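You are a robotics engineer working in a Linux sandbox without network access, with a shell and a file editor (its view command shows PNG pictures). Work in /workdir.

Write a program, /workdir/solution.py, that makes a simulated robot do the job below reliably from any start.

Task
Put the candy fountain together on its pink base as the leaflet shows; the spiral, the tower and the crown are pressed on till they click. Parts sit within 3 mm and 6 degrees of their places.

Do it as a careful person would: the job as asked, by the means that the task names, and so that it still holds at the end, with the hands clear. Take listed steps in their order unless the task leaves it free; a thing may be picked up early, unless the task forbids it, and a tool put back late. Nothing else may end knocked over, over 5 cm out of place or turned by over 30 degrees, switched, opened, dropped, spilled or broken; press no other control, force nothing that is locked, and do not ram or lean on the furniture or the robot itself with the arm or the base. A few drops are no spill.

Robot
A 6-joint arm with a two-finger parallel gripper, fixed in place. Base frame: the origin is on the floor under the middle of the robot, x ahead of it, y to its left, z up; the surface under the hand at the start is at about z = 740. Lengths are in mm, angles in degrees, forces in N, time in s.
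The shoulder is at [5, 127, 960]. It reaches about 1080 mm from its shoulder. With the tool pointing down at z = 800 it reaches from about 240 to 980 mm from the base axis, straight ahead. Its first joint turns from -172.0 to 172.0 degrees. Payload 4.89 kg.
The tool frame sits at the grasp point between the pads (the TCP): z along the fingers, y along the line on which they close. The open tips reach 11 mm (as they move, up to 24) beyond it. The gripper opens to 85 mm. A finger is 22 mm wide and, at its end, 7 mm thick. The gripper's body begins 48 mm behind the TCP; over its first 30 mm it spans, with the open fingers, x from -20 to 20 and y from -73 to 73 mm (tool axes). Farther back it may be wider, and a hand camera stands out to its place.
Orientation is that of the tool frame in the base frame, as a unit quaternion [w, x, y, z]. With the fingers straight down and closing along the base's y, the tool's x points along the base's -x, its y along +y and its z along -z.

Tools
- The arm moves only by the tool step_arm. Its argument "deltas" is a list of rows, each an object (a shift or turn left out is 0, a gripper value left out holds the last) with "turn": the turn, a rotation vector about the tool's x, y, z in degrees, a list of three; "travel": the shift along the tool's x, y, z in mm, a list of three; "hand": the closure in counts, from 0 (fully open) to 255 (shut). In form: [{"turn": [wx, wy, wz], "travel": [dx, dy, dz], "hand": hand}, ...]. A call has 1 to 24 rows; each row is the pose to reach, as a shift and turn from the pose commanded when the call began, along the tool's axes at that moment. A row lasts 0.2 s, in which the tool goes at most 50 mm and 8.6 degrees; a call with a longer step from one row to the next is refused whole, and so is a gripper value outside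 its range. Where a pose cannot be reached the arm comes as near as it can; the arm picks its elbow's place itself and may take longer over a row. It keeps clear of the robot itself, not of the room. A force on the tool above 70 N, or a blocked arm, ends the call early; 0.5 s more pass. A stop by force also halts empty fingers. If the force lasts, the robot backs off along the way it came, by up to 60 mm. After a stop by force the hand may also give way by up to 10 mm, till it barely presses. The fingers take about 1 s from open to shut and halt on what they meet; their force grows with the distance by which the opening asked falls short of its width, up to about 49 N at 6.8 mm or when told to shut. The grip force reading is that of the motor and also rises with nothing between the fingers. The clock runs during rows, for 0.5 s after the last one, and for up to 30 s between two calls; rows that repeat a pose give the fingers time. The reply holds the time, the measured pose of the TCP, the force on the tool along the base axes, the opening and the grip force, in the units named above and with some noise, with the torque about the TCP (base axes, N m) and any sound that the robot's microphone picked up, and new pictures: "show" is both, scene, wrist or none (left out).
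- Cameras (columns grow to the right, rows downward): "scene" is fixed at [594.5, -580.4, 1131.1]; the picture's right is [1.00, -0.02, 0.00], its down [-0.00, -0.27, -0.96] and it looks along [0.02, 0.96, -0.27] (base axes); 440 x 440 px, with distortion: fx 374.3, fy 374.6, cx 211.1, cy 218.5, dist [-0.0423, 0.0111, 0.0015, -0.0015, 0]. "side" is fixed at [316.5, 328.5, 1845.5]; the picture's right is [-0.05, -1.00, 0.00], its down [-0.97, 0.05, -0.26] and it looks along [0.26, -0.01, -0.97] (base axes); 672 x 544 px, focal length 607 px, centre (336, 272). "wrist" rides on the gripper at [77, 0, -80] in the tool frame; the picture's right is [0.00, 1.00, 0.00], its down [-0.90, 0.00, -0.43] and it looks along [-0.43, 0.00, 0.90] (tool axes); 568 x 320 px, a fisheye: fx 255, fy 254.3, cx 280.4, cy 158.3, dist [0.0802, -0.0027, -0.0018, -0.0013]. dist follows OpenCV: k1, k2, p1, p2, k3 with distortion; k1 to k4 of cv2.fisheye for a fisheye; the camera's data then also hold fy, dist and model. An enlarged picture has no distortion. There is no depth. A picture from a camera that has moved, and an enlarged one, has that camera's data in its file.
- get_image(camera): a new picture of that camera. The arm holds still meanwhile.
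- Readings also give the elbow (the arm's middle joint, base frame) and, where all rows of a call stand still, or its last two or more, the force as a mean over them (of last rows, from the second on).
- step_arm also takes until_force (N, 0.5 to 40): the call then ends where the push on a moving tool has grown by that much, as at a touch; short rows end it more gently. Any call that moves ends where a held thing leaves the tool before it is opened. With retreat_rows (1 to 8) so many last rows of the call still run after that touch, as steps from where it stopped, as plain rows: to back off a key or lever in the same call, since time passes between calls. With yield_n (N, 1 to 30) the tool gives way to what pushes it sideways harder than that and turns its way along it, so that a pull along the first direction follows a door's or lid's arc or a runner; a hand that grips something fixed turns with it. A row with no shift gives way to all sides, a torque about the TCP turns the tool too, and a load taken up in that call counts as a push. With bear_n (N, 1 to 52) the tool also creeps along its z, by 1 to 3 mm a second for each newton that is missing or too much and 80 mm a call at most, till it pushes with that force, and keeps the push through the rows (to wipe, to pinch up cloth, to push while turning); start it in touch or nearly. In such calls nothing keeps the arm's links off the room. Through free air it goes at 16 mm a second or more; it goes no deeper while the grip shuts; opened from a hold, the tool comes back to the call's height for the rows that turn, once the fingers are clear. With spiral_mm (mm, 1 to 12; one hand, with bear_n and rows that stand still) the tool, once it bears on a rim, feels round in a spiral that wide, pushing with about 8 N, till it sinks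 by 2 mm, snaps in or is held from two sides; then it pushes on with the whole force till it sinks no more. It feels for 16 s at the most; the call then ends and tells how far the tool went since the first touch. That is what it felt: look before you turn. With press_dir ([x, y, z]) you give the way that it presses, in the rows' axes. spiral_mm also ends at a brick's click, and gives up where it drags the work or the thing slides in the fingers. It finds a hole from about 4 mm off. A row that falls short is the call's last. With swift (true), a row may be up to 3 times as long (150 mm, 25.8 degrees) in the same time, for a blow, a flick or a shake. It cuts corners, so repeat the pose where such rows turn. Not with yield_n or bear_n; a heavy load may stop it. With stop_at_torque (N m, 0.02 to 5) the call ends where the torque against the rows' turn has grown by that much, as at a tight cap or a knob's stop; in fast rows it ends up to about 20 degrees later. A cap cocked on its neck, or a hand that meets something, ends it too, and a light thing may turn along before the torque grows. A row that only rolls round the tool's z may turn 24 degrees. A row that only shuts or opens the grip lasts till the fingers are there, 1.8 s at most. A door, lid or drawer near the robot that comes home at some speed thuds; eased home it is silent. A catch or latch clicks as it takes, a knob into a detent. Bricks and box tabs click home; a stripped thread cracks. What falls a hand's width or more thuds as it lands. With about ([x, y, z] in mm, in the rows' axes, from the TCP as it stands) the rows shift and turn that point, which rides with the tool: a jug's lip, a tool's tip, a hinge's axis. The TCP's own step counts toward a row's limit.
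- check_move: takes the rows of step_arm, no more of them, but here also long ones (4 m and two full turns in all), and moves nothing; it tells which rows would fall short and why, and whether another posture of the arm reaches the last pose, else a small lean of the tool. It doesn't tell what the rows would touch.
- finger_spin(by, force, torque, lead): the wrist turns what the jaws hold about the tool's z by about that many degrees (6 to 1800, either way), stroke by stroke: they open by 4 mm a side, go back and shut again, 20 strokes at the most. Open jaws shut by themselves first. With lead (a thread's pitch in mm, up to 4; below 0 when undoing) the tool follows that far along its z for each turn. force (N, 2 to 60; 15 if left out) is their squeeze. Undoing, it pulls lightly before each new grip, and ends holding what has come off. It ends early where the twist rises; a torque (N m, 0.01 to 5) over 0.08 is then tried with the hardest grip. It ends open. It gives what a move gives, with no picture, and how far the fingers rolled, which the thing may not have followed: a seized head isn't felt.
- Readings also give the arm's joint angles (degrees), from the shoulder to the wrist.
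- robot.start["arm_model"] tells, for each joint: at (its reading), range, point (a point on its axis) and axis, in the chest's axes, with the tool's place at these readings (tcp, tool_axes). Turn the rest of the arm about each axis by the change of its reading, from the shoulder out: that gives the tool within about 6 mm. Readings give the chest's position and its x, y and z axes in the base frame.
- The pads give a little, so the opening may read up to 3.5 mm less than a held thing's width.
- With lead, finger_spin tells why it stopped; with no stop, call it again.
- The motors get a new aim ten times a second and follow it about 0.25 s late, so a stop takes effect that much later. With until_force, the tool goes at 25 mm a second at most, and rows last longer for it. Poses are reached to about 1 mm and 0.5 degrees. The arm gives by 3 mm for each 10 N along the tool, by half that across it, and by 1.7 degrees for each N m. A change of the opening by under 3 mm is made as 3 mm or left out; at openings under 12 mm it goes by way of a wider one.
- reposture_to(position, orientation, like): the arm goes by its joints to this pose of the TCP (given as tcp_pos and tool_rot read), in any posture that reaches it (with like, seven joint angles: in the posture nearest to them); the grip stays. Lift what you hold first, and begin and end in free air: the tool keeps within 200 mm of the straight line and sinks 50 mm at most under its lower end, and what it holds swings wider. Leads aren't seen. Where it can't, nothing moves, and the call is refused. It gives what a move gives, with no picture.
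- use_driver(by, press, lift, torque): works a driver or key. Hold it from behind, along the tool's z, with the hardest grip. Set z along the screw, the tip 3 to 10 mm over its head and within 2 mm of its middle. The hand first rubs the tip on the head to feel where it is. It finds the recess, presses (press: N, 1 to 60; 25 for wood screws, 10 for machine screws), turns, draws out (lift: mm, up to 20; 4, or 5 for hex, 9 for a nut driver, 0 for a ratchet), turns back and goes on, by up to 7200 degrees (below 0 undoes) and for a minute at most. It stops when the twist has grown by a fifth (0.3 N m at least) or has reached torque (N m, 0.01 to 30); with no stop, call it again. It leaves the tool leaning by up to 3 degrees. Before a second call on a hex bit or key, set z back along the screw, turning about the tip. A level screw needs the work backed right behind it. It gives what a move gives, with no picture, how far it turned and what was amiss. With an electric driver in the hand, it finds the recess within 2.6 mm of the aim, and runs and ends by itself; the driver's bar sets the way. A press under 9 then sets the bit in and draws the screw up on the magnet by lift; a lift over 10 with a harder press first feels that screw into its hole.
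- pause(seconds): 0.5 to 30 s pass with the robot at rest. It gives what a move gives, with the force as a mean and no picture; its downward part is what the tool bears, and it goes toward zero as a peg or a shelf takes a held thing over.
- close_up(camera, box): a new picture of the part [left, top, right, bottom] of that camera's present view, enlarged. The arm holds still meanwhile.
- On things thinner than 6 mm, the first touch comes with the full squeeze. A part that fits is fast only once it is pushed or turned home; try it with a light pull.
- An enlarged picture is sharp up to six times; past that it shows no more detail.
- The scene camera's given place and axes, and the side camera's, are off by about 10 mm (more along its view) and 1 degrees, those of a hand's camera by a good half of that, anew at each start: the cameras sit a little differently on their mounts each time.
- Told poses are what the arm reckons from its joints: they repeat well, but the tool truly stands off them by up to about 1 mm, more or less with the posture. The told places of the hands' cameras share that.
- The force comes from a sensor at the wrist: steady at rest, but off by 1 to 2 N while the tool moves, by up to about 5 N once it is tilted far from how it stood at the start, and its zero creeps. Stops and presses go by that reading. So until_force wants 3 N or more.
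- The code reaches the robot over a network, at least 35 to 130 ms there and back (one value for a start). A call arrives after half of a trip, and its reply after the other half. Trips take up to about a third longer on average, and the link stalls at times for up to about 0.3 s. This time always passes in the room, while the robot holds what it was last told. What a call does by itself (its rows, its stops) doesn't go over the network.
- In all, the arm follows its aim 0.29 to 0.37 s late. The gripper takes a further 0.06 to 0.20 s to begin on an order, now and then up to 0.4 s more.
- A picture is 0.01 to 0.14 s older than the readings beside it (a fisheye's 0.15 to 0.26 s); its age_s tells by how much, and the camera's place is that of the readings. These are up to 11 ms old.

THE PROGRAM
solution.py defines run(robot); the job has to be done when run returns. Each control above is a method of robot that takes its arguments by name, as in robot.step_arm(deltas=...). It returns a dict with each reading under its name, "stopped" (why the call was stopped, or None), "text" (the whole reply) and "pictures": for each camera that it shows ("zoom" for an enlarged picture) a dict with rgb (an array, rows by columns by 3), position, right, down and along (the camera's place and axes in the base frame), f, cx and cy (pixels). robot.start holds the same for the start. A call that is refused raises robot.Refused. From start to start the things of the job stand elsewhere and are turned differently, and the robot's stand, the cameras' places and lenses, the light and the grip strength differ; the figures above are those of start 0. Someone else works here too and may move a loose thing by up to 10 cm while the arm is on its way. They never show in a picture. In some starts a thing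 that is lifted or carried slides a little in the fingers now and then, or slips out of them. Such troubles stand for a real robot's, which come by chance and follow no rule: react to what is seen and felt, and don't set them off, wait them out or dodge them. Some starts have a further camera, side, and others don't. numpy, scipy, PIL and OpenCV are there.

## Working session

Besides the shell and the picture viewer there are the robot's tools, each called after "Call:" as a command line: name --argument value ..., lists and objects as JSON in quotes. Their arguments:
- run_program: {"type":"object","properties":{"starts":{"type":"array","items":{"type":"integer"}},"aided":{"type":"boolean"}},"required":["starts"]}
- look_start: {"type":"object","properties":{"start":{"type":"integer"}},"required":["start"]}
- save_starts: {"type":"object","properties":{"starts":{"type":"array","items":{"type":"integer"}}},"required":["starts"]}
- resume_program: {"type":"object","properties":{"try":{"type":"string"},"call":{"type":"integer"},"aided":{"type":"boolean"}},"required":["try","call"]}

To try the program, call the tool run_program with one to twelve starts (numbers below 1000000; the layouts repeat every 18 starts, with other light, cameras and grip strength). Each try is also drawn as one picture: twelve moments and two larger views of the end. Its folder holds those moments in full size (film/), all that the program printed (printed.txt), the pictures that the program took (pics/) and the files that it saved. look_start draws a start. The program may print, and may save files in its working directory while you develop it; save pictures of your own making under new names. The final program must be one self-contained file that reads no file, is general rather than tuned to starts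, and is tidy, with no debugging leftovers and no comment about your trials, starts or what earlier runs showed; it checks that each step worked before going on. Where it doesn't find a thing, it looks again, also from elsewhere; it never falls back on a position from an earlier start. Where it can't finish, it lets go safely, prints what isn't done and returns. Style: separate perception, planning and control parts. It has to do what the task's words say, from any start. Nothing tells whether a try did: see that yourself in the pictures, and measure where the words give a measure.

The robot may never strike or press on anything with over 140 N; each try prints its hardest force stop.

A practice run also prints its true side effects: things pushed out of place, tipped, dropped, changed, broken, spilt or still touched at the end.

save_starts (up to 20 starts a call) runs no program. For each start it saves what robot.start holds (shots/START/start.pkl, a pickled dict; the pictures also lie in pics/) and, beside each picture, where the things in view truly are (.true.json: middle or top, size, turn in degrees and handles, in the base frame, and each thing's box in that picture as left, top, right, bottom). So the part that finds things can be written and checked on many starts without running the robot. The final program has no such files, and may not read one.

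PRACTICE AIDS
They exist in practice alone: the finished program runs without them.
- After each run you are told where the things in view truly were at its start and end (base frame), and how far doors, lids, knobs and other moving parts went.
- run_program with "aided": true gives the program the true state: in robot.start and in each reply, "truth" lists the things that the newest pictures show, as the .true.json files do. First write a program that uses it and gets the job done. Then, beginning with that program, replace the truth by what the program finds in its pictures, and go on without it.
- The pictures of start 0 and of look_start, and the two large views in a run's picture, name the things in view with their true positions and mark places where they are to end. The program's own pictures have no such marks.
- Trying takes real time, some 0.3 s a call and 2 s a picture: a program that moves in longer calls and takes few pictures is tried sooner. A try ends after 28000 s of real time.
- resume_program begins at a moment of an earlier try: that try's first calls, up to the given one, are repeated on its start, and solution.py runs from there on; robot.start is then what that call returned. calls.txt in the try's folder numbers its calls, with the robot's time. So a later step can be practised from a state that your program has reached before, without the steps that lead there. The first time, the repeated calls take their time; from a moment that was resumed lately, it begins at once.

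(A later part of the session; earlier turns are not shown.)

```bash
cd /workdir && wc -l src/*.py && cat src/a_head.py src/b_parts.py
```

```text
  112 src/a_head.py
  256 src/b_parts.py
  230 src/c_vision.py
  303 src/d_finding.py
   73 src/e_kinematics.py
  255 src/f_planning.py
  186 src/g_control.py
  408 src/h_job.py
 1823 total
"""Puts the candy fountain together on its pink base.

The file has five sections: the parts, perception (with the hand camera), planning, control and the
job itself.  Lengths are in mm, forces in N, and angles in degrees where not said otherwise.
"""
import heapq
from collections import namedtuple
from contextlib import suppress
from functools import cached_property, lru_cache
from itertools import cycle, product

import cv2
import numpy as np
from scipy import ndimage
from scipy.spatial.transform import Rotation

X, Y, UP = np.eye(3)


class Setback(Exception):
    """Something didn't go as planned; the step may be tried again."""


class Slip(Setback):
    """The part in the fingers has left them."""


def unit(v):
    v = np.asarray(v, float)
    return v / np.maximum(np.linalg.norm(v, axis=-1, keepdims=True), 1e-12)


def turn(axis, degrees):
    """The rotation matrix for a turn about an axis."""
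    return Rotation.from_rotvec(unit(axis) * np.radians(degrees)).as_matrix()


def heading(degrees):
    """Level unit vectors at these angles from the x axis."""
    angle = np.radians(np.asarray(degrees, float))
    return np.stack([np.cos(angle), np.sin(angle), np.zeros_like(angle)], axis=-1)


def azimuth(v):
    return float(np.degrees(np.arctan2(v[1], v[0])))


def angle_between(a, b):
    return float(np.degrees(np.arccos(np.clip(unit(a) @ unit(b), -1.0, 1.0))))


def rotation_between(first, second):
    """The rotation vector, in the first's axes, that takes one orientation to another."""
    return Rotation.from_matrix(first.T @ second).as_rotvec(degrees=True)


def swing(a, b):
    """The smallest rotation that takes direction a to direction b."""
    normal = np.cross(a, b)
    return turn(normal if np.linalg.norm(normal) > 1e-9 else Y, angle_between(a, b))


def level_distance(a, b):
    return float(np.hypot(a[0] - b[0], a[1] - b[1]))


def lattice(*ranges):
    """All combinations of the values in some ranges, one a row."""
    return np.stack(np.meshgrid(*ranges, indexing="ij"), axis=-1).reshape(-1, len(ranges)).astype(float)


def around(reach, step):
    """Evenly spaced values from -reach to reach."""
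    count = int(np.ceil(reach / step))
    return step * np.arange(-count, count + 1)


class Frame(namedtuple("Frame", "p R")):
    """A place and the matrix of its axes.  A part's frame is at its foot, with z toward its top."""

    def __matmul__(self, other):
        return Frame(self.points(other.p), self.R @ other.R)

    def points(self, local):
        return local @ self.R.T + self.p

    def local(self, points):
        return (points - self.p) @ self.R

    def at(self, height):
        return self.p + height * self.axis

    def shifted(self, shift):
        return Frame(self.p + shift, self.R)

    def turned(self, rotation, pivot):
        return Frame(pivot + rotation @ (self.p - pivot), rotation @ self.R)

    def spun(self, degrees):
        return Frame(self.p, self.R @ turn(UP, degrees))

    @property
    def inverse(self):
        return Frame(-self.p @ self.R, self.R.T)

    @property
    def axis(self):
        return self.R[:, 2]

    @property
    def tilt(self):
        return angle_between(self.axis, UP)


# ======================================================================================
# The parts
# ======================================================================================

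def convex_outline(corners):
    """The convex hull of some points in a plane, counter-clockwise."""
    return corners[cv2.convexHull(corners.astype(np.float32), returnPoints=False)[:, 0]]


def revolved(outline, spacing, phase):
    """Points and normals on the surface that a (radius, height) outline sweeps round the z axis."""
    points, normals = [], []
    for start, end in zip(outline, np.roll(outline, -1, axis=0)):
        count, along = int(np.ceil(np.linalg.norm(end - start) / spacing)), unit(end - start)
        for radius, height in start + (np.arange(count)[:, None] + phase) / count * (end - start):
            out = heading(37 * len(points) + np.linspace(0, 360, int(6.3 * radius / spacing) + 3, False))
            points.append(radius * out + height * UP)
            normals.append(along[1] * out - along[0] * UP)
    return np.vstack(points), np.vstack(normals)


class Shape:
    """A round part, in its own frame.

    section: its wall as (radius, height) corners, counter-clockwise.
    rings:   the circles (radius, height) that show as edges in a picture.
    flanks:  the stretches of wall whose outline shows as an edge.
    """
    spins = (0,)

    def __init__(self, name, colour, section, rings, flanks=()):
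        self.name, self.colour = name, colour
        self.section = np.array(section, float)
        self.rings = np.array(rings, float).reshape(-1, 2)
        self.flanks = np.array(flanks, float).reshape(-1, 2, 2)
        self.envelope = self.section
        self.radius, self.height = self.section.max(axis=0)

    @property
    def size(self):
        """The radius of a ball round the part's middle that holds it."""
        return float(np.hypot(self.radius, self.height / 2))

    @property
    def balance(self):
        """The height of the part's centre of gravity."""
        (r1, h1), (r2, h2) = self.section.T, np.roll(self.section, -1, axis=0).T
        areas = r1 * h2 - r2 * h1
        return float(areas @ (2 * r1 * h1 + r1 * h2 + r2 * h1 + 2 * r2 * h2) / (4 * areas @ (r1 + r2)))

    @property
    def throat(self):
        """The height at which the part's bore is first at its narrowest."""
        return float(self.section[self.section[:, 0] < self.section[:, 0].min() + 0.3, 1].min())

    def edges(self, eye):
        """Points on the edges that the part could show to an eye, and the edges' directions."""
        facing = azimuth(eye)
        points, directions = [], []
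        for radius, height in self.rings:
            angles = facing + np.linspace(0, 360, int(np.clip(2.2 * radius, 24, 72)), endpoint=False)
            points.append(height * UP + radius * heading(angles))
            directions.append(heading(angles + 90))
        for (r1, h1), (r2, h2) in self.flanks:
            cosine = (r1 + (r2 - r1) / (h2 - h1) * (eye[2] - h1)) / max(np.hypot(*eye[:2]), 1e-6)
            count = int(max(3, abs(h2 - h1) / 2.5))
            for side in (-1, 1) if abs(cosine) < 0.97 else ():
                out = heading(facing + side * np.degrees(np.arccos(cosine)))
                run = (r2 - r1) * out + (h2 - h1) * UP
                points.append(h1 * UP + r1 * out + (np.arange(count)[:, None] + 0.5) / count * run)
                directions.append(np.tile(unit(run), (count, 1)))
        return np.vstack(points), np.vstack(directions)

    def hides(self, points, eye):
        """Which points the part hides from an eye."""
        rays = unit(eye - points)
        height, climb = points[:, 2:], np.where(np.abs(rays[:, 2:]) < 1e-6, 1e-6, rays[:, 2:])
        a, b, c = ((u * v)[:, :2].sum(axis=1, keepdims=True)
                   for u, v in ((rays, rays), (points, rays), (points, points)))
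        (r1, h1), (r2, h2) = self.section.T, np.roll(self.section, -1, axis=0).T
        flat = np.abs(h2 - h1) < 1e-6
        reach = (h1[flat] - height) / climb
        radius = np.sqrt(np.maximum(a * reach ** 2 + 2 * b * reach + c, 0.0))
        hidden = ((reach > 0.8) & ((radius - r1[flat]) * (radius - r2[flat]) < 0)).any(axis=1)
        r1, h1, r2, h2 = r1[~flat], h1[~flat], r2[~flat], h2[~flat]
        slope = (r2 - r1) / (h2 - h1)
        wall, growth = r1 + slope * (height - h1), slope * climb
        a, b, c = a - growth ** 2, b - wall * growth, c - wall ** 2
        a = np.where(np.abs(a) < 1e-9, 1e-9, a)
        square = b * b - a * c
        for sign in (-1.0, 1.0):
            reach = (-b + sign * np.sqrt(np.maximum(square, 0.0))) / a
            met = height + reach * climb
            hidden |= ((square > 1e-4) & (reach > 0.8) & ((met - h1) * (met - h2) < 0)).any(axis=1)
        return hidden

    @cached_property
    def skin(self):
        """Points spread over the part's surface, and the normals there."""
        return revolved(self.section, self.size / 6, 0.5)

    @cached_property
    def bulk(self):
        """Points on the part's convex hull."""
        return revolved(convex_outline(self.envelope), 16.0, 0.0)[0]

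    @cached_property
    def rests(self):
        """The ways in which the part can rest on a top, as poses with its middle over the origin."""
        corners = convex_outline(np.vstack([self.envelope, self.envelope * [-1, 1]]))
        poses = []
        for start, end in zip(corners, np.roll(corners, -1, axis=0)):
            along, length = unit(end - start), np.linalg.norm(end - start)
            if along[1] >= 0 and length > 6 and -3 < ([0, self.balance] - start) @ along < length + 3:
                rotation = swing(along[1] * X - along[0] * UP, -UP)
                lift = start @ [along[1], -along[0]]
                poses.append(Frame(lift * UP - rotation[:, 2] * [1, 1, 0] * self.height / 2, rotation))
        return sorted(poses, key=lambda pose: pose.tilt)

    def distance(self, points):
        """How far points are from the part; below 0 inside it."""
        flat = np.column_stack([np.hypot(points[:, 0], points[:, 1]), points[:, 2]])[:, None] - self.envelope
        runs = np.roll(self.envelope, -1, axis=0) - self.envelope
        shares = np.clip((flat * runs).sum(axis=2) / (runs ** 2).sum(axis=1), 0.0, 1.0)
        gap = np.linalg.norm(flat - shares[..., None] * runs, axis=2).min(axis=1)
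        spanned = (flat[..., 1] > 0) != (flat[..., 1] > runs[:, 1])
        crossed = spanned & ((flat[..., 1] * runs[:, 0] - flat[..., 0] * runs[:, 1]) * runs[:, 1] > 0)
        return np.where(crossed.sum(axis=1) % 2 == 1, -gap, gap)


class Auger(Shape):
    """A round core with a right-handed flight that starts on its x axis."""
    spins = tuple(range(0, 360, 30))

    def __init__(self, name, colour, section, rings, flanks, radius, pitch, turns, start):
        super().__init__(name, colour, section, rings, flanks)
        self.radius, self.pitch, self.turns, self.start = radius, pitch, turns, start
        top = start + pitch * turns + 1.0
        self.envelope = np.vstack([[(0, 0), (radius, 0), (radius, top)], self.section[self.section[:, 1] > top]])

    def edges(self, eye):
        points, directions = super().edges(eye)
        angles = np.arange(6, 360 * self.turns, 12)
        rim = self.radius * heading(angles) + (self.start + self.pitch * angles / 360)[:, None] * UP
        run = unit(self.radius * heading(angles + 90) + self.pitch / (2 * np.pi) * UP)
        return np.vstack([points, rim]), np.vstack([directions, run])

    def hides(self, points, eye):
        path = points[:, None] + np.arange(1.0, 100.0, 1.5)[:, None] * unit(eye - points)[:, None]
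        angle = np.unwrap(np.arctan2(path[..., 1], path[..., 0]), axis=1) / (2 * np.pi)
        rise = (path[..., 2] - self.start) / self.pitch
        within = (np.hypot(path[..., 0], path[..., 1]) < self.radius - 0.2) & (rise > 0) & (rise < self.turns)
        crossed = np.diff(np.floor(rise - angle), axis=1) != 0
        return super().hides(points, eye) | (crossed & within[:, 1:]).any(axis=1)


class Bowl(Shape):
    """A round part with three pins on its floor, one of them on its x axis."""
    PIN_CIRCLE, PIN_RADIUS, PIN_TOP = 27.5, 2.5, 18.0

    def distance(self, points):
        pins = self.PIN_CIRCLE * heading([0, 120, 240])
        beside = np.linalg.norm((points[:, None] - pins)[..., :2], axis=2).min(axis=1) - self.PIN_RADIUS
        beyond = np.maximum(points[:, 2] - self.PIN_TOP, -points[:, 2])
        return np.minimum(super().distance(points), np.maximum(beside, beyond))


def tier_shape(name, radius, bore, height):
    """A dome under a short collar."""
    neck, shoulder = bore + 3.12, height - 10.4
    sweep = np.radians([0, 15, 30, 45, 60, 75, 90])
    dome = np.column_stack([neck + (radius - neck) * np.cos(sweep) ** 1.25, 0.3 + (shoulder - 0.3) * np.sin(sweep)])
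    sleeve = [(neck, height), (bore, height), (bore + 0.15, height - 11.15)]
    section = [*dome, *sleeve, (bore + 2, height - 14), (neck, height - 14), (neck, height - 12), *dome[-3::-1] - [1.5, 0]]
    return Shape(name, "metal", section, [dome[0], dome[-1], *sleeve])


BASE = Shape("base", "pale",
             [(0, 0), (60, 0), (66, 8), (67, 20), (65.5, 32), (61, 51.5), (56.8, 53), (56.8, 57.2), (52.6, 57.2),
              (50.4, 54), (50.4, 52.5), (4, 52.5), (4, 92), (2.6, 95), (0, 95)],
             [(56.8, 57.2), (52.6, 57.2), (2.6, 95)], [[(4, 53), (4, 92)]])
BASIN = Bowl("basin", "metal",
             [(4.7, 0), (50, 0), (50, 4), (66, 10), (76, 18), (79.4, 24), (79.4, 36.1), (76.7, 36.1), (76.7, 24),
              (74, 20), (65, 12), (50, 7), (45, 3), (10.4, 3), (10.4, 16.1), (4.75, 16.1)],
             [(79.4, 36.1), (76.7, 36.1), (4.75, 16.1)])
SEAL = Shape("seal", "red",
             [(5.5, 0), (10, 0), (10, 9), (5.5, 9), (4.5, 7.8), (4.5, 1.2)],
             [(10, 9), (10, 0), (4.5, 7.8)], [[(10, 0), (10, 9)]])
SPIRAL = Auger("spiral", "pale",
               [(0, 0), (7.5, 0), (7.5, 18), (4.5, 22), (4.5, 89), (3.5, 93), (3.5, 108.5), (2, 111.5), (0, 111.5)],
               [(7.5, 0), (2, 111.5)], [[(7.5, 0), (7.5, 18)], [(4.5, 22), (4.5, 89)], [(3.5, 93), (3.5, 108.5)]],
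               radius=12.0, pitch=19.6, turns=4.5, start=1.5)
TOWER = Shape("tower", "pale",
              [(15.4, 0), (24, 0), (25, 1.4), (25, 50.2), (22, 52.5), (22, 75.9), (19, 77.5), (19, 99.8), (16, 101.5),
               (16, 126.9), (15.2, 127.8), (13.4, 127.8), (13.4, 3)],
              [(15.4, 0), (25, 1.4), (25, 50.2), (22, 75.9), (19, 99.8), (16, 126.9), (13.4, 127.8)],
              [[(25, 2), (25, 50)], [(22, 53), (22, 75)], [(19, 78), (19, 99)], [(16, 102), (16, 126)]])
LARGE = tier_shape("large tier", 59.1, 22.38, 32.2)
MEDIUM = tier_shape("medium tier", 48.25, 19.42, 29.0)
SMALL = tier_shape("small tier", 37.3, 16.46, 26.0)
GUIDE = Shape("guide", "black",
              [(4, 0), (11, 0), (13, 2), (13, 7), (16, 7), (16, 16), (4, 16)],
              [(16, 16), (16, 7), (4, 16), (9.9, 16)], [[(16, 7), (16, 16)]])
CROWN = Shape("crown", "metal",
              [(17.5, 0), (19.5, 0), (19.5, 20), (27, 30), (27, 31.3), (25.6, 31.3), (18, 20.9), (10.9, 20.9),
               (10.9, 19), (16.5, 19), (16.5, 2)],
              [(27, 31.3), (25.6, 31.3), (10.9, 20.9), (18, 20.9)])
PEG = Shape("drying peg", None, [(0, 0), (43, 0), (43, 12), (4, 12), (4, 26), (0, 26)], ())
PEG_TOP = 12.0
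BASE.envelope = np.vstack([[(0, 0), (82, 0), (82, 40)], BASE.section[5:]])      # with room for its knob
SEAL.rests = SEAL.rests[:2]                                                     # it is the same either way up


def tip_reach(opening):
    """How far the fingertips reach beyond the TCP at an opening."""
    return float(np.interp(opening, [15, 21, 31, 41, 52.4, 68.3, 85.3], [24.5, 24.3, 23.8, 22.8, 20.8, 17.1, 11.2]))


def finger_boxes(opening):
    """The fingers and their links as boxes (lowest and highest corner) in the tool's frame."""
    gap, tip = opening / 2.0, tip_reach(opening)
    right = np.array([((-11, gap, tip - 38), (11, gap + 7.5, tip)),
                      ((-8, gap + 7, tip - 38), (8, gap + 13, tip - 3)),
                      ((-14, gap, tip - 50), (14, gap + 20, tip - 36)),
                      ((-20, min(gap, 13), tip - 60), (20, gap + 31, tip - 42)),
                      ((-20, 0, -78), (20, 60 + 0.15 * opening, -48))], float)
    return np.vstack([right, np.sort(right * [1, -1, 1], axis=1)])


# A hold: the width gripped, the heights between which the part has that width, how far down the fingertips
# go, the play on each side of the open fingers, and the opening asked (0 is the hardest grip).
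Hold = namedtuple("Hold", "width band low play ask", defaults=(7.0, 0.0))
# A press with the fingertips: their opening, the height on the part where they touch, and their offset.
Press = namedtuple("Press", "opening height offset", defaults=(0.0,))
# A step of the leaflet.  seat: the height of the part's foot over the table once it is home.  host: the part
# that centres it.  The fit gets tight so far over the seat (tight); the part is lowered to deepest, and may be
# let go from let_go on.  The first hold is the one for putting it on, with the hand pitched by steepest at most.
# It is pushed with so many N while it is held.
Step = namedtuple("Step", "shape seat host tight let_go holds press clicks push steepest deepest",
                  defaults=(None, False, 0.0, 0, -2.5))

STEPS = (
    Step(BASIN, 52.0, BASE, 42.0, 3.0, [Hold(20.8, (3, 16), 4.2, 2.8)]),
    Step(SEAL, 68.0, BASE, 26.0, 25.5, [Hold(20, (0, 9), -8, 6.0, 17.4)], Press(11, 9), deepest=21.0),
    Step(SPIRAL, 77.0, BASE, 17.0, 6.0, [Hold(7, (93, 108.5), 94.5, 10.0)], Press(0, 111.5, 3.5), True, 24.0, 45),
    Step(TOWER, 55.0, BASIN, 14.0, 5.0,
         [Hold(32, (102, 127), 107), Hold(50, (1, 50), 26), Hold(44, (52, 76), 53), Hold(38, (77, 100), 78)],
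         Press(22, 128), True, 26.0),
    Step(LARGE, 84.6, BASIN, 26.0, 14.0, [Hold(51, (21.8, 32.2), 23.8, 6.0)]),
    Step(MEDIUM, 114.2, BASIN, 25.0, 10.0, [Hold(45, (18.6, 29), 20, 6.0)]),
    Step(SMALL, 141.0, BASIN, 29.0, 10.0, [Hold(39, (15.6, 26), 17, 6.0)]),
    Step(GUIDE, 175.6, BASIN, 9.0, 4.0, [Hold(32, (7, 16), 8.5), Hold(32, (7, 16), 0)], Press(14, 16)),
    Step(CROWN, 174.0, BASIN, 16.0, 7.0, [Hold(54, (30, 31.3), 19)], Press(14, 20.9), True),
)
```

```bash
cd /workdir && cat src/c_vision.py
```

```text
# ======================================================================================
# Perception: pictures, and fitting a part's edges to them
# ======================================================================================

TABLE_HEIGHT = 740.0    # as told; it is measured more closely at the fountain's base
EDGE_CONTRAST = 0.06    # a step in colour, as a share of the brightness, that counts as half an edge
Fit = namedtuple("Fit", "pose match count")


class View:
    """One picture of the hand camera.  mount is the error of its told pose: a turn (rad) and a shift."""

    def __init__(self, picture, mount, tool, opening):
        self.picture, self.tool, self.opening = picture, tool, opening
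        self.rgb = cv2.GaussianBlur(np.asarray(picture["rgb"], np.float32), (0, 0), 0.7)
        self.fields = {}
        self.remount(mount)

    def remount(self, mount):
        told = Rotation.from_matrix(np.column_stack([self.picture[k] for k in ("right", "down", "along")]))
        self.R = (told * Rotation.from_rotvec(mount[:3])).as_matrix()
        self.eye = np.asarray(self.picture["position"], float) + told.apply(mount[3:])

    def project(self, points):
        return pixels((points - self.eye) @ self.R, self.picture) - 0.5

    def grain(self, point):
        """The width of a pixel at a point."""
        return float(np.linalg.norm(point - self.eye)) / self.picture["f"]

    def frames(self, points):
        """Which points fall in the picture."""
        uv = self.project(points)
        inside = ((uv > 3) & (uv < np.array(self.rgb.shape[1::-1]) - 4)).all(axis=-1)
        return inside & (unit(points - self.eye) @ self.R[:, 2] > 0.5)

    def shows(self, points):
        """Which points fall in the picture and are not behind the robot's own hand."""
        seen = self.frames(points)
        seen[seen] = ~behind_hand(self.tool.local(points[seen]), self.tool.local(self.eye), self.opening)
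        return seen

    def read(self, layer, points):
        """A layer of the picture at points in space."""
        uv = self.project(points).astype(np.float32)
        grid = uv.reshape(-1, uv.shape[-2], 2)
        found = [cv2.remap(layer, grid[k:k + 30000], None, cv2.INTER_LINEAR) for k in range(0, len(grid), 30000)]
        return np.concatenate(found).reshape(uv.shape[:-1] + layer.shape[2:])

    def edge_field(self, blur):
        """The picture's edges as vectors at twice their normals' angles, smeared by so many pixels."""
        blur = max(round(blur * 2) / 2, 0.5)
        if blur not in self.fields:
            level = cv2.GaussianBlur(self.rgb.mean(axis=2), (0, 0), 2.0)[..., None] + 25.0
            smooth = cv2.GaussianBlur(self.rgb, (0, 0), 0.7)
            du, dv = (cv2.Sobel(smooth, cv2.CV_32F, *order) / (3 * level) for order in ((1, 0), (0, 1)))
            uu, vv, uv = (du * du).sum(axis=2), (dv * dv).sum(axis=2), (du * dv).sum(axis=2)
            field = np.dstack([uu - vv, 2 * uv]) / (uu + vv + 4 * EDGE_CONTRAST ** 2)[..., None]
            self.fields[blur] = cv2.GaussianBlur(field, (0, 0), blur)
        return self.fields[blur]


def pixels(rays, lens):
    """Where rays, given in a camera's axes, meet its picture."""
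    side, depth = rays[..., :2], rays[..., 2:]
    if lens.get("model") == "fisheye":
        off_axis = np.maximum(np.linalg.norm(side, axis=-1, keepdims=True), 1e-9)
        angle = np.minimum(np.arctan2(off_axis, depth), 1.5)
        flat = side / off_axis * angle * np.polyval([*lens["dist"][3::-1], 1.0], angle ** 2)
    else:
        flat = side / np.maximum(depth, 1.0)
    return flat * [lens["f"], lens.get("fy", lens["f"])] + [lens["cx"], lens["cy"]]


def behind_hand(points, eye, opening):
    """Which points, in the tool's frame, the fingers and their links hide from the eye."""
    hidden = np.zeros(len(points), bool)
    rays = points - eye
    rays[np.abs(rays) < 1e-9] = 1e-9
    for low, high in finger_boxes(opening):
        first, second = (low - 1.0 - eye) / rays, (high + 1.0 - eye) / rays
        enter, leave = np.minimum(first, second).max(axis=1), np.maximum(first, second).min(axis=1)
        hidden |= (enter < leave) & (enter < 1.0) & (leave > 0.0)
    return hidden


def unhidden(view, points, parts):
    """Which points a view shows, past the hand and the parts (a shape's pose by shape)."""
    seen = view.shows(points)
    for shape, pose in parts.items():
        if seen.any():
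            seen[seen] = ~shape.hides(pose.local(points[seen]), pose.local(view.eye))
    return seen


def visible_edges(view, group, others):
    """The edge points of a group of parts that a view can show, with the directions along and across them."""
    found = []
    for shape, pose in group.items():
        local, runs = shape.edges(pose.local(view.eye))
        mirroring = (shape.colour == "metal") & (pose.points(local)[:, 2] < TABLE_HEIGHT + 6)
        found.append((pose.points(local[~mirroring]), runs[~mirroring] @ pose.R.T))
    points, directions = map(np.vstack, zip(*found))
    normals = np.cross(directions, unit(points - view.eye))
    keep = unhidden(view, points, {**others, **group}) & (np.linalg.norm(normals, axis=1) > 0.15)
    return points[keep], directions[keep], unit(normals[keep])


def edge_scores(view, points, directions, shifts, step):
    """How well edge points fall on the picture's edges, for each of some shifts that lie a step apart."""
    if len(points) < 12:
        return np.zeros(len(shifts))
    du, dv = unit(view.project(points + 0.1 * directions) - view.project(points)).T
    field = view.read(view.edge_field(0.5 * step / view.grain(points.mean(axis=0))), points + shifts[:, None])
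    return (field[..., 0] * (dv * dv - du * du) - field[..., 1] * 2 * du * dv).mean(axis=1)


def edge_offsets(view, points, directions, normals, reach):
    """How far across each expected edge the nearest real one lies, and how sure that is (0 to 1)."""
    grain = view.grain(points.mean(axis=0))
    reach = max(reach, 1.5 * grain)
    step = max(0.8 * grain, reach / 16.0)
    offsets = around(reach + 3 * step, step)
    line = points[:, None] + offsets[:, None] * normals[:, None]
    tone = sum(view.read(view.rgb, line + side * grain * directions[:, None]) for side in (-1.5, 0, 1.5)) / 3
    slope = np.linalg.norm(tone[:, 3:] + tone[:, 2:-1] - tone[:, 1:-2] - tone[:, :-3], axis=2) / 2
    before, here, after = slope[:, :-2], slope[:, 1:-1], slope[:, 2:]
    between = np.clip((after - before) / np.maximum(2 * here - before - after, 1e-6), -1, 1)
    places = offsets[2:-3] + 0.5 * step * (1 + between)
    contrast = here / (tone[:, 2:-3].mean(axis=2) + 25.0)
    sure = np.where((here >= before) & (here > after), contrast ** 2 / (contrast ** 2 + EDGE_CONTRAST ** 2), 0.0)
    best = (sure * np.exp(-2.0 * (places / reach) ** 2)).argmax(axis=1)
    rows = np.arange(len(points))
    return places[rows, best], sure[rows, best]


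def edge_terms(view, group, others, reach):
    """The visible edge points, their normals, the offsets to the real edges and the weights of these."""
    points, directions, normals = visible_edges(view, group, others)
    if not len(points):
        return points, normals, np.zeros(0), np.zeros(0)
    offsets, sure = edge_offsets(view, points, directions, normals, reach)
    scale = 0.5 * max(reach, 1.5 * view.grain(points.mean(axis=0)))
    return points, normals, offsets, sure / (1.0 + (offsets / scale) ** 4)


def refine(views, group, others, slack, start=2.0, axes=np.eye(3)):
    """Moves a group of parts as one till its edges lie on those in the views.

    slack: how far it is thought to be off along the three axes and round them.
    Gives the moved group, the share of its visible edges that were found, and how many were visible.
    """
    shape, pose = next(iter(group.items()))
    pivot = pose.at(shape.height / 2)
    stiffness = 1.0 / np.r_[slack[:3], np.radians(slack[3:])] ** 2
    total, weights = np.zeros(6), np.zeros(0)
    for reach in np.r_[np.geomspace(start, 0.7, 6), 0.7]:
        terms = zip(*(edge_terms(view, group, others, reach) for view in views))
        points, normals, offsets, weights = map(np.concatenate, terms)
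        if len(points) < 12:
            return group, 0.0, len(points)
        rows = np.hstack([normals @ axes, np.cross(points - pivot, normals) @ axes])
        weighted = rows.T * weights / (0.5 * reach) ** 2
        change = np.linalg.solve(weighted @ rows + np.diag(stiffness), weighted @ offsets - stiffness * total)
        rotation, shift = Rotation.from_rotvec(axes @ change[3:]).as_matrix(), axes @ change[:3]
        group = {shape: pose.turned(rotation, pivot).shifted(shift) for shape, pose in group.items()}
        total, pivot = total + change, pivot + shift
    return group, float(weights.mean()), len(weights)


def best_shift(view, group, others, shifts, step):
    """The shift that lays a group's edges best on a view's, after its score."""
    points, directions, _ = visible_edges(view, group, others)
    thinning = len(points) // 100 + 1
    scores = edge_scores(view, points[::thinning], directions[::thinning], shifts, step)
    return scores.max(), shifts[scores.argmax()]


def sight_shifts(view, point, across, along, step):
    """A grid of shifts that reaches so far across and along the line of sight to a point."""
    return lattice(around(across, step), around(across, step), around(along, 4 * step)) @ swing(UP, point - view.eye).T


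def best_fit(view, shape, guesses, shifts, step, others, slack, axes=np.eye(3)):
    """The pose that fits a view best among some guesses, each shifted in all the given ways."""
    ranked = [(*best_shift(view, {shape: guess}, others, shifts, step), guess) for guess in guesses]
    fits = []
    for _, shift, guess in sorted(ranked, key=lambda entry: -entry[0])[:3]:
        group, match, count = refine([view], {shape: guess.shifted(shift)}, others, slack, 1.5 * step + 0.5, axes)
        fits.append(Fit(group[shape], match, count))
    return max(fits, key=lambda fit: fit.match)


def calibrate(views, shape, pose):
    """Finds the camera's mount, and the place of an upright part, from views of it from several sides."""
    mount, first = np.zeros(6), pose.p
    doubt = np.r_[np.radians([1.0] * 3), [8.0] * 3, 20.0, 20.0, 1.5]
    for search in (16.0, 3.0, 2.0):
        normal = np.diag(doubt ** -2.0)
        pull = -np.r_[mount, pose.p - [*first[:2], TABLE_HEIGHT]] / doubt ** 2
        misses = []
        for view in views:
            view.remount(mount)
            shifts = sight_shifts(view, pose.p, search, search, 1.0)
            fit = best_fit(view, shape, [pose], shifts, 1.0, {}, np.array([5, 5, 5, 1.0, 1.0, 0.01]))
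            if fit.match > 0.55:
                points, normals, offsets, weights = edge_terms(view, {shape: fit.pose}, {}, 0.7)
                offsets = offsets + ((points - pose.points(fit.pose.local(points))) * normals).sum(axis=1)
                rows = np.hstack([-np.cross(points - view.eye, normals) @ view.R, -normals @ view.R, normals])
                weighted = rows.T * weights * 60.0 / weights.sum()
                normal, pull = normal + weighted @ rows, pull + weighted @ offsets
                misses.append(np.sqrt(np.average(offsets ** 2, weights=weights)))
        change = np.linalg.solve(normal, pull)
        mount, pose = mount + change[:6], pose.shifted(change[6:])
    return mount, pose, misses


def pin_spin(view, bowl, pose):
    """The turn of a bowl that puts its pins where a view shows them."""
    angles = np.arange(0, 360, 2)
    points = pose.points(bowl.PIN_CIRCLE * heading(angles)[:, None] + np.arange(6, 17, 2)[:, None] * UP)
    grey = view.rgb.mean(axis=2)
    blur = 1.0 / view.grain(pose.p)
    detail = np.abs(cv2.GaussianBlur(grey, (0, 0), 0.6 * blur) - cv2.GaussianBlur(grey, (0, 0), 2.0 * blur))
    shown = view.shows(points.reshape(-1, 3)).reshape(points.shape[:2])
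    strength = (np.sqrt(view.read(detail, points)) * shown).sum(axis=1).reshape(3, -1).sum(axis=0)
    strength /= np.maximum(shown.sum(axis=1).reshape(3, -1).sum(axis=0), 1)
    return float(angles[ndimage.gaussian_filter1d(strength, 2.0, mode="wrap").argmax()])
```

```bash
cd /workdir && cat src/d_finding.py
```

```text
# ======================================================================================
# Perception: the table and what stands on it
# ======================================================================================

SURE = 0.58     # the share of a part's edges that must show for it to count as found
LIKELY = 0.42   # the same where more speaks for it than its edges
SAFETY = 8.0    # how much obstacles are grown for the map's errors
NO_SHIFT = np.zeros((1, 3))


def tints(rgb):
    """Colour apart from brightness: the logarithms of red and of blue over green."""
    levels = np.log(rgb + 8.0)
    return levels[..., [0, 2]] - levels[..., 1:2]


class Palette:
    """Tells the colours of the things from that of the wooden table, in the light that there is."""

    def __init__(self, views):
        rgb = np.vstack([view.rgb[::3, ::3].reshape(-1, 3) for view in views])
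        rgb = rgb[(rgb.min(axis=1) > 25) & (rgb.max(axis=1) < 245)]
        tint = tints(rgb)
        warmth = tint @ [1.0, -1.0]
        warm = warmth > np.percentile(warmth, [10, 92]).mean()
        self.wood, self.grey = np.median(tint[warm], axis=0), np.median(tint[~warm], axis=0)
        self.level = float(np.median(rgb[warm]))

    def masks(self, view):
        """For each colour, where a view has it."""
        tint, span = tints(view.rgb) - self.wood, self.grey - self.wood
        greyness = tint @ span / (span @ span)
        redness = tint @ [span[1], -span[0]] / (span @ span)
        wood = (greyness < 0.5) & (redness < 0.35)
        brightness = view.rgb.mean(axis=2)
        level = np.median(brightness[wood]) if wood.mean() > 0.1 else self.level
        masks = {"wood": wood, "red": (redness > 0.5) & (greyness < 0), "pale": ~wood & (brightness > 0.7 * level),
                 "metal": ~wood & (brightness > 0.5 * level), "black": (greyness > 0.3) & (brightness < level)}
        return {colour: mask.astype(np.float32) for colour, mask in masks.items()}


class Block(namedtuple("Block", "normals offsets")):
    """A convex obstacle: what lies behind all of its faces."""

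    def distance(self, points):
        return (points @ self.normals.T - self.offsets).max(axis=1)


def block_round(middle, reach):
    normals = np.vstack([np.eye(3), -np.eye(3)])
    return Block(normals, normals @ middle + reach)


def sides_of(cells, tolerance):
    """The sides of the convex outline of some points: their middles, outward normals and lengths."""
    hull = cv2.convexHull(cells[:, :2].astype(np.float32))
    rough = cv2.approxPolyDP(hull, tolerance, True)
    corners = (rough if len(rough) > 2 else cv2.boxPoints(cv2.minAreaRect(hull))).reshape(-1, 2).astype(float)
    corners = np.column_stack([corners, np.full(len(corners), cells[0, 2])])
    runs = np.roll(corners, -1, axis=0) - corners
    middles, normals = corners + runs / 2, unit(np.cross(runs, UP))
    normals *= np.sign(((middles - corners.mean(axis=0)) * normals).sum(axis=1, keepdims=True))
    return middles, normals, np.linalg.norm(runs, axis=1)


class TableMap:
    """A grid on the table's plane that notes where the bare wood was seen."""
    CELL, EXTENT = 5.0, 1400.0

    def __init__(self, palette):
        self.palette = palette
        steps = around(self.EXTENT, self.CELL)
        self.cells = (lattice(steps, steps, [TABLE_HEIGHT]) + ARM_AXIS * [1, 1, 0]).reshape(len(steps), -1, 3)
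        self.blur = np.full(self.cells.shape[:2], np.inf)       # of the sharpest view of each cell
        self.eyes = np.zeros(self.cells.shape)                  # where that view was taken from
        self.covered = np.zeros(self.blur.shape, bool)          # that view showed something else than wood
        self.bare = np.zeros(self.blur.shape, bool)             # some view showed wood

    def forget(self):
        """Lets new views count over all earlier ones."""
        self.blur[np.isfinite(self.blur)] = 12.0
        self.covered[:] = False

    def add(self, view):
        rays = self.cells - view.eye
        blur = (rays ** 2).sum(axis=2) / np.abs(rays[..., 2]) / view.picture["f"]
        seen = blur < 12.0
        seen[seen] = view.shows(self.cells[seen])
        if not seen.any():
            return
        wood = np.zeros(seen.shape, bool)
        wood[seen] = view.read(self.palette.masks(view)["wood"], self.cells[seen][:, None])[:, 0] > 0.5
        sharper = seen & (blur < self.blur)
        self.blur[sharper], self.eyes[sharper], self.covered[sharper] = blur[sharper], view.eye, ~wood[sharper]
        self.bare |= wood

    def outline(self):
        """The cells of the table's top, with all that stands on it."""
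        labels, _ = ndimage.label(ndimage.binary_opening(self.bare, iterations=3))
        wood = labels == np.bincount(labels[labels > 0]).argmax()
        top = np.zeros(wood.shape, np.uint8)
        cv2.fillConvexPoly(top, cv2.convexHull(cv2.findNonZero(wood.astype(np.uint8))), 1)
        return top > 0

    def patches(self, mask, smallest):
        """Each connected patch of a mask that has at least this area."""
        labels, count = ndimage.label(mask)
        areas = np.bincount(labels.ravel()) * self.CELL ** 2
        return [labels == k for k in range(1, count + 1) if areas[k] >= smallest]

    def top(self):
        """The table's outline, as a block without a top or a bottom."""
        middles, normals, _ = sides_of(self.cells[self.outline()], 25.0)
        return Block(normals, (normals * middles).sum(axis=1))

    def walls(self):
        """A wall is taken to stand at each long side of the table that faces away from the robot."""
        seen, walls = self.cells[np.isfinite(self.blur)], []
        for middle, normal, length in zip(*sides_of(self.cells[self.outline()], 25.0)):
            beyond = (seen - middle) @ np.array([normal, np.cross(normal, UP)]).T
            ends_there = (np.abs(beyond - [35, 0]) < [15, length / 2]).all(axis=1).sum() * self.CELL ** 2 > 9 * length
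            if length > 300 and normal @ (middle - ARM_AXIS) > 100 and ends_there:
                walls.append(Block(-normal[None], np.array([SAFETY - normal @ middle])))
        return walls

    def apart_from(self, parts, margin):
        """The cells within the table's outline that are not under or close by these parts."""
        free = ndimage.binary_erosion(self.outline(), iterations=3)
        for shape, pose in parts.items():
            near = free & (np.linalg.norm(self.cells - pose.at(shape.height / 2), axis=2) < 2 * shape.size + margin)
            shadow = cv2.convexHull(pose.points(shape.bulk)[:, :2].astype(np.float32))
            free[near] = [cv2.pointPolygonTest(shadow, cell[:2].tolist(), True) < -margin for cell in self.cells[near]]
        return free

    def clutter(self, parts):
        """Blocks for what else stands on the table.  The largest is the leaflet, which is tall and leans back."""
        hidden = self.apart_from(parts, 12.0) & ~self.bare & np.isfinite(self.blur)
        patches = [self.cells[patch] for patch in self.patches(ndimage.binary_opening(hidden, iterations=3), 3000)]
        blocks = []
        for cells in patches:
            middles, normals, lengths = sides_of(cells, 12.0)
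            height = 0.4 * self.CELL * np.sqrt(len(cells))
            if len(cells) == max(map(len, patches)) and len(cells) * self.CELL ** 2 > 35000:
                front = np.argmax(lengths * -(normals @ outward(cells.mean(axis=0))))
                height, normals[front] = 275.0, unit(normals[front] + 0.48 * UP)
            offsets = np.r_[(normals * middles).sum(axis=1) + SAFETY, TABLE_HEIGHT + height]
            blocks.append(Block(np.vstack([normals, UP]), offsets))
        return blocks

    def obstacles(self, parts):
        return self.walls() + self.clutter(parts)

    def next_blob(self, parts, visited, smallest):
        """The place, not yet looked at closely, where a missing part of at least this area most likely stands."""
        open_cells = self.apart_from(parts, 15.0) & self.covered
        open_cells &= np.linalg.norm((self.cells - ARM_AXIS)[..., :2], axis=2) < 1150
        behind = np.zeros(open_cells.shape, bool)
        for shape, pose in parts.items():
            behind[open_cells] |= shape.hides(pose.local(self.cells[open_cells]), pose.local(self.eyes[open_cells]))
        open_cells &= ~ndimage.binary_dilation(behind, iterations=3)
        top, places = self.top(), []
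        for patch in self.patches(open_cells, smallest):
            cells = self.cells[patch]
            unlikely = np.ptp(cells, axis=0).max() > 260 or top.distance(cells).min() > -40
            for place in visited:
                cells = cells[np.linalg.norm(cells - place, axis=1) > 90]
            if len(cells) * self.CELL ** 2 >= smallest:
                nearest = cells[np.linalg.norm(cells - ARM_AXIS, axis=1).argmin()]
                middle = cells[np.linalg.norm(cells - nearest, axis=1) < (90 if unlikely else 180)].mean(axis=0)
                place = cells[np.linalg.norm(cells - middle, axis=1).argmin()]
                places.append((level_distance(place, ARM_AXIS) + 600 * unlikely, place))
        return min(places, key=lambda entry: entry[0])[1] if places else None

    def open_places(self, parts):
        """Places on a coarse grid where the table is bare, but for these parts, and its edge is not near."""
        inside = ndimage.binary_erosion(self.outline(), iterations=14)
        unknown = ndimage.binary_dilation(self.apart_from(parts, 12.0) & ~self.bare, iterations=8)
        return self.cells[::6, ::6][(inside & ~unknown)[::6, ::6]]


def colour_share(view, masks, shape, pose, others, shifts=NO_SHIFT):
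    """For each shift, the share of a part's visible surface that has the part's colour in a view."""
    points, normals = pose.points(shape.skin[0]), shape.skin[1] @ pose.R.T
    sight = unit(view.eye - points)
    facing = (normals * sight).sum(axis=1)
    mirrored = 2 * facing * normals[:, 2] - sight[:, 2]
    keep = (facing > 0.3) & (mirrored > (0.2 if shape.colour == "metal" else -1.0))     # metal may mirror the wood
    keep[keep] = unhidden(view, points[keep], {**others, shape: pose})
    if keep.sum() < 3:
        return np.zeros(len(shifts))
    return view.read(masks[shape.colour], points[keep][::keep.sum() // 32 + 1] + shifts[:, None]).mean(axis=1)


def wood_share(view, masks, shape, pose, others, shifts=NO_SHIFT):
    """For each shift, the share of bare wood in what shows just outside a part's outline."""
    points = pose.points(shape.bulk)
    corners = points[cv2.convexHull(view.project(points).astype(np.float32), returnPoints=False)[:, 0]]
    runs = np.roll(corners, -1, axis=0) - corners
    outs = np.cross(runs, unit(corners - view.eye))
    ends = np.r_[0.0, np.cumsum(np.linalg.norm(outs, axis=1))]
    shares, sides = np.modf(np.interp(np.linspace(0, ends[-1], 40, endpoint=False), ends, np.arange(len(ends))))
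    sides = sides.astype(int)
    halo = corners[sides] + shares[:, None] * runs[sides] + 4.0 * unit(outs[sides])
    behind = view.eye + (halo - view.eye) * (TABLE_HEIGHT - view.eye[2]) / (halo[:, 2:] - view.eye[2])
    halo = halo[unhidden(view, behind, others)]
    if len(halo) < 8:
        return np.zeros(len(shifts))
    return view.read(masks["wood"], halo + shifts[:, None]).mean(axis=1)


def stands_there(view, masks, shape, fit, others):
    """Whether a fit on the table is the part: the less its edges show, the better its outline has to agree."""
    colour, wood = (share(view, masks, shape, fit.pose, others)[0] for share in (colour_share, wood_share))
    if fit.match > SURE:
        return fit.count > 25 and colour > 0.65 and wood > 0.35
    return fit.match > LIKELY and fit.count > 25 and colour > 0.8 and wood > 0.7


def spot(view, masks, shape, rests, place, depth, others):
    """Looks for a part that rests, in one of some ways, near a place on the table, whose depth is in some doubt."""
    step = 2.0 if shape.size > 25 else 1.5
    shifts = lattice(around(110.0, step), around(110.0, step), [0.0])
    for other, pose in others.items():
        shifts = shifts[other.distance(pose.local(place + shifts + 5 * UP)) > 0.5 * shape.radius]
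    ranked = []
    for rest in rests:
        for yaw in range(0, 360, 10) if 5 < rest.tilt < 175 else [0]:
            guess = Frame(place, turn(UP, yaw)) @ rest
            colour = colour_share(view, masks, shape, guess, {}, shifts)
            likely, colour = shifts[colour > 0.6], colour[colour > 0.6]
            if len(likely):
                outline = colour + wood_share(view, masks, shape, guess, {}, likely)
                likely = likely[outline > outline.max() - 0.2]
                score, shift = best_shift(view, {shape: guess}, {}, likely, step)
                ranked.append((score + outline.max(), guess.shifted(shift)))
    fits = []
    for score, guess in sorted(ranked, key=lambda entry: -entry[0])[:4]:
        if score > 1.25:
            fit = fit_resting(view, shape, guess, 8.0 if shape.height > 100 else 3.0, depth, others)
            if stands_there(view, masks, shape, fit, others):
                fits.append(fit)
    return max(fits, key=lambda fit: fit.match, default=None)


def fit_resting(view, shape, guess, reach, depth, others):
    """Fits a part that rests about as guessed: within a reach across the line of sight and a depth along it."""
    middle, lying = guess.at(shape.height / 2), 5 < guess.tilt < 175
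    guesses = [guess.spun(spin).turned(turn(UP, yaw), middle)
               for spin in shape.spins for yaw in ((-5, 0, 5) if lying else (0,))]
    slack = np.array([5.0, 5.0, 0.4 * depth + 0.6, 0.7, 0.7, 8.0])
    return best_fit(view, shape, guesses, sight_shifts(view, middle, reach, depth, 1.0), 1.0, others, slack)


def ways_to_rest(shape, usual_only):
    """How a part is looked for on the table: as it is laid out, or in any way in which it can rest."""
    on_peg = [shape.rests[0].shifted(PEG_TOP * UP)] if shape is SPIRAL else []
    usual = on_peg or [shape.rests[1 if shape is TOWER else 0]]
    return usual if usual_only else on_peg + shape.rests


def at_rest(shape, pose, table):
    """The pose in which a part that is about so truly rests on the table."""
    height = pose.at(shape.height / 2)[2] - table
    rest = min(ways_to_rest(shape, False),
               key=lambda rest: abs(rest.tilt - pose.tilt) + 0.5 * abs(rest.at(shape.height / 2)[2] - height))
    rest = Frame(pose.at(shape.height / 2) * [1, 1, 0] + table * UP, turn(UP, azimuth(pose.axis))) @ rest
    return Frame(rest.p, swing(pose.axis, rest.axis) @ pose.R)


def fit_held(view, shape, grip, others):
    """Fits a part in the fingers, which may have slid between the pads."""
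    tool = view.tool
    pose, pads = tool @ grip, tool.at(tip_reach(view.opening) - 4.0)
    kept = best_fit(view, shape, [pose], NO_SHIFT, 0.7, others, np.array([1, 0.5, 1, 0.5, 1, 3.0]), tool.R)
    guesses = [pose.turned(turn(tool.R[:, 1], angle), pads) for angle in around(15.0, 3.0)]
    shifts = lattice(around(5.0, 1.0), [0.0], around(8.0, 1.0)) @ tool.R.T
    slid = best_fit(view, shape, guesses, shifts, 1.0, others, np.array([2, 0.5, 2, 0.5, 3, 3.0]), tool.R)
    return slid if slid.match > kept.match + 0.06 and slid.count > 40 else kept


def fit_group(view, group, others, reach):
    """Fits upright parts that stand on one another and may have been shifted together within a reach."""
    step = 1.0 if reach < 20 else 2.0
    _, shift = best_shift(view, group, others, lattice(around(reach, step), around(reach, step), [0.0]), step)
    group = {shape: pose.shifted(shift) for shape, pose in group.items()}
    return refine([view], group, others, np.array([3, 3, 0.4, 0.01, 0.01, 0.01]), 1.5 * step + 0.5)


def fit_seated(view, shape, seat, others):
    """Fits a part at its seat's height.  A part that sits higher shows off the axis."""
    return best_fit(view, shape, [seat.spun(spin) for spin in shape.spins], lattice([-1, 0, 1], [-1, 0, 1], [0]), 1.0,
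                    others, np.array([1, 1, 0.01, 1.5, 1.5, 8.0]))


def fit_threaded(view, shape, seat, highest, others):
    """Fits a part that is threaded on the fountain up to some height over its seat, and maybe cocked."""
    leans = [np.eye(3)] + [turn(heading(way), lean) for way in range(0, 360, 45) for lean in (5, 10, 16)]
    guesses = [seat.spun(spin).turned(lean, seat.at(shape.height / 2))
               for spin in shape.spins[::2] for lean in (leans[:9] if shape.height > 100 else leans)]
    shifts = lattice(around(4.5, 1.5), around(4.5, 1.5), np.arange(0.0, highest, 1.5))
    return best_fit(view, shape, guesses, shifts, 1.5, others, np.array([2, 2, 2, 4, 4, 15.0]))
```

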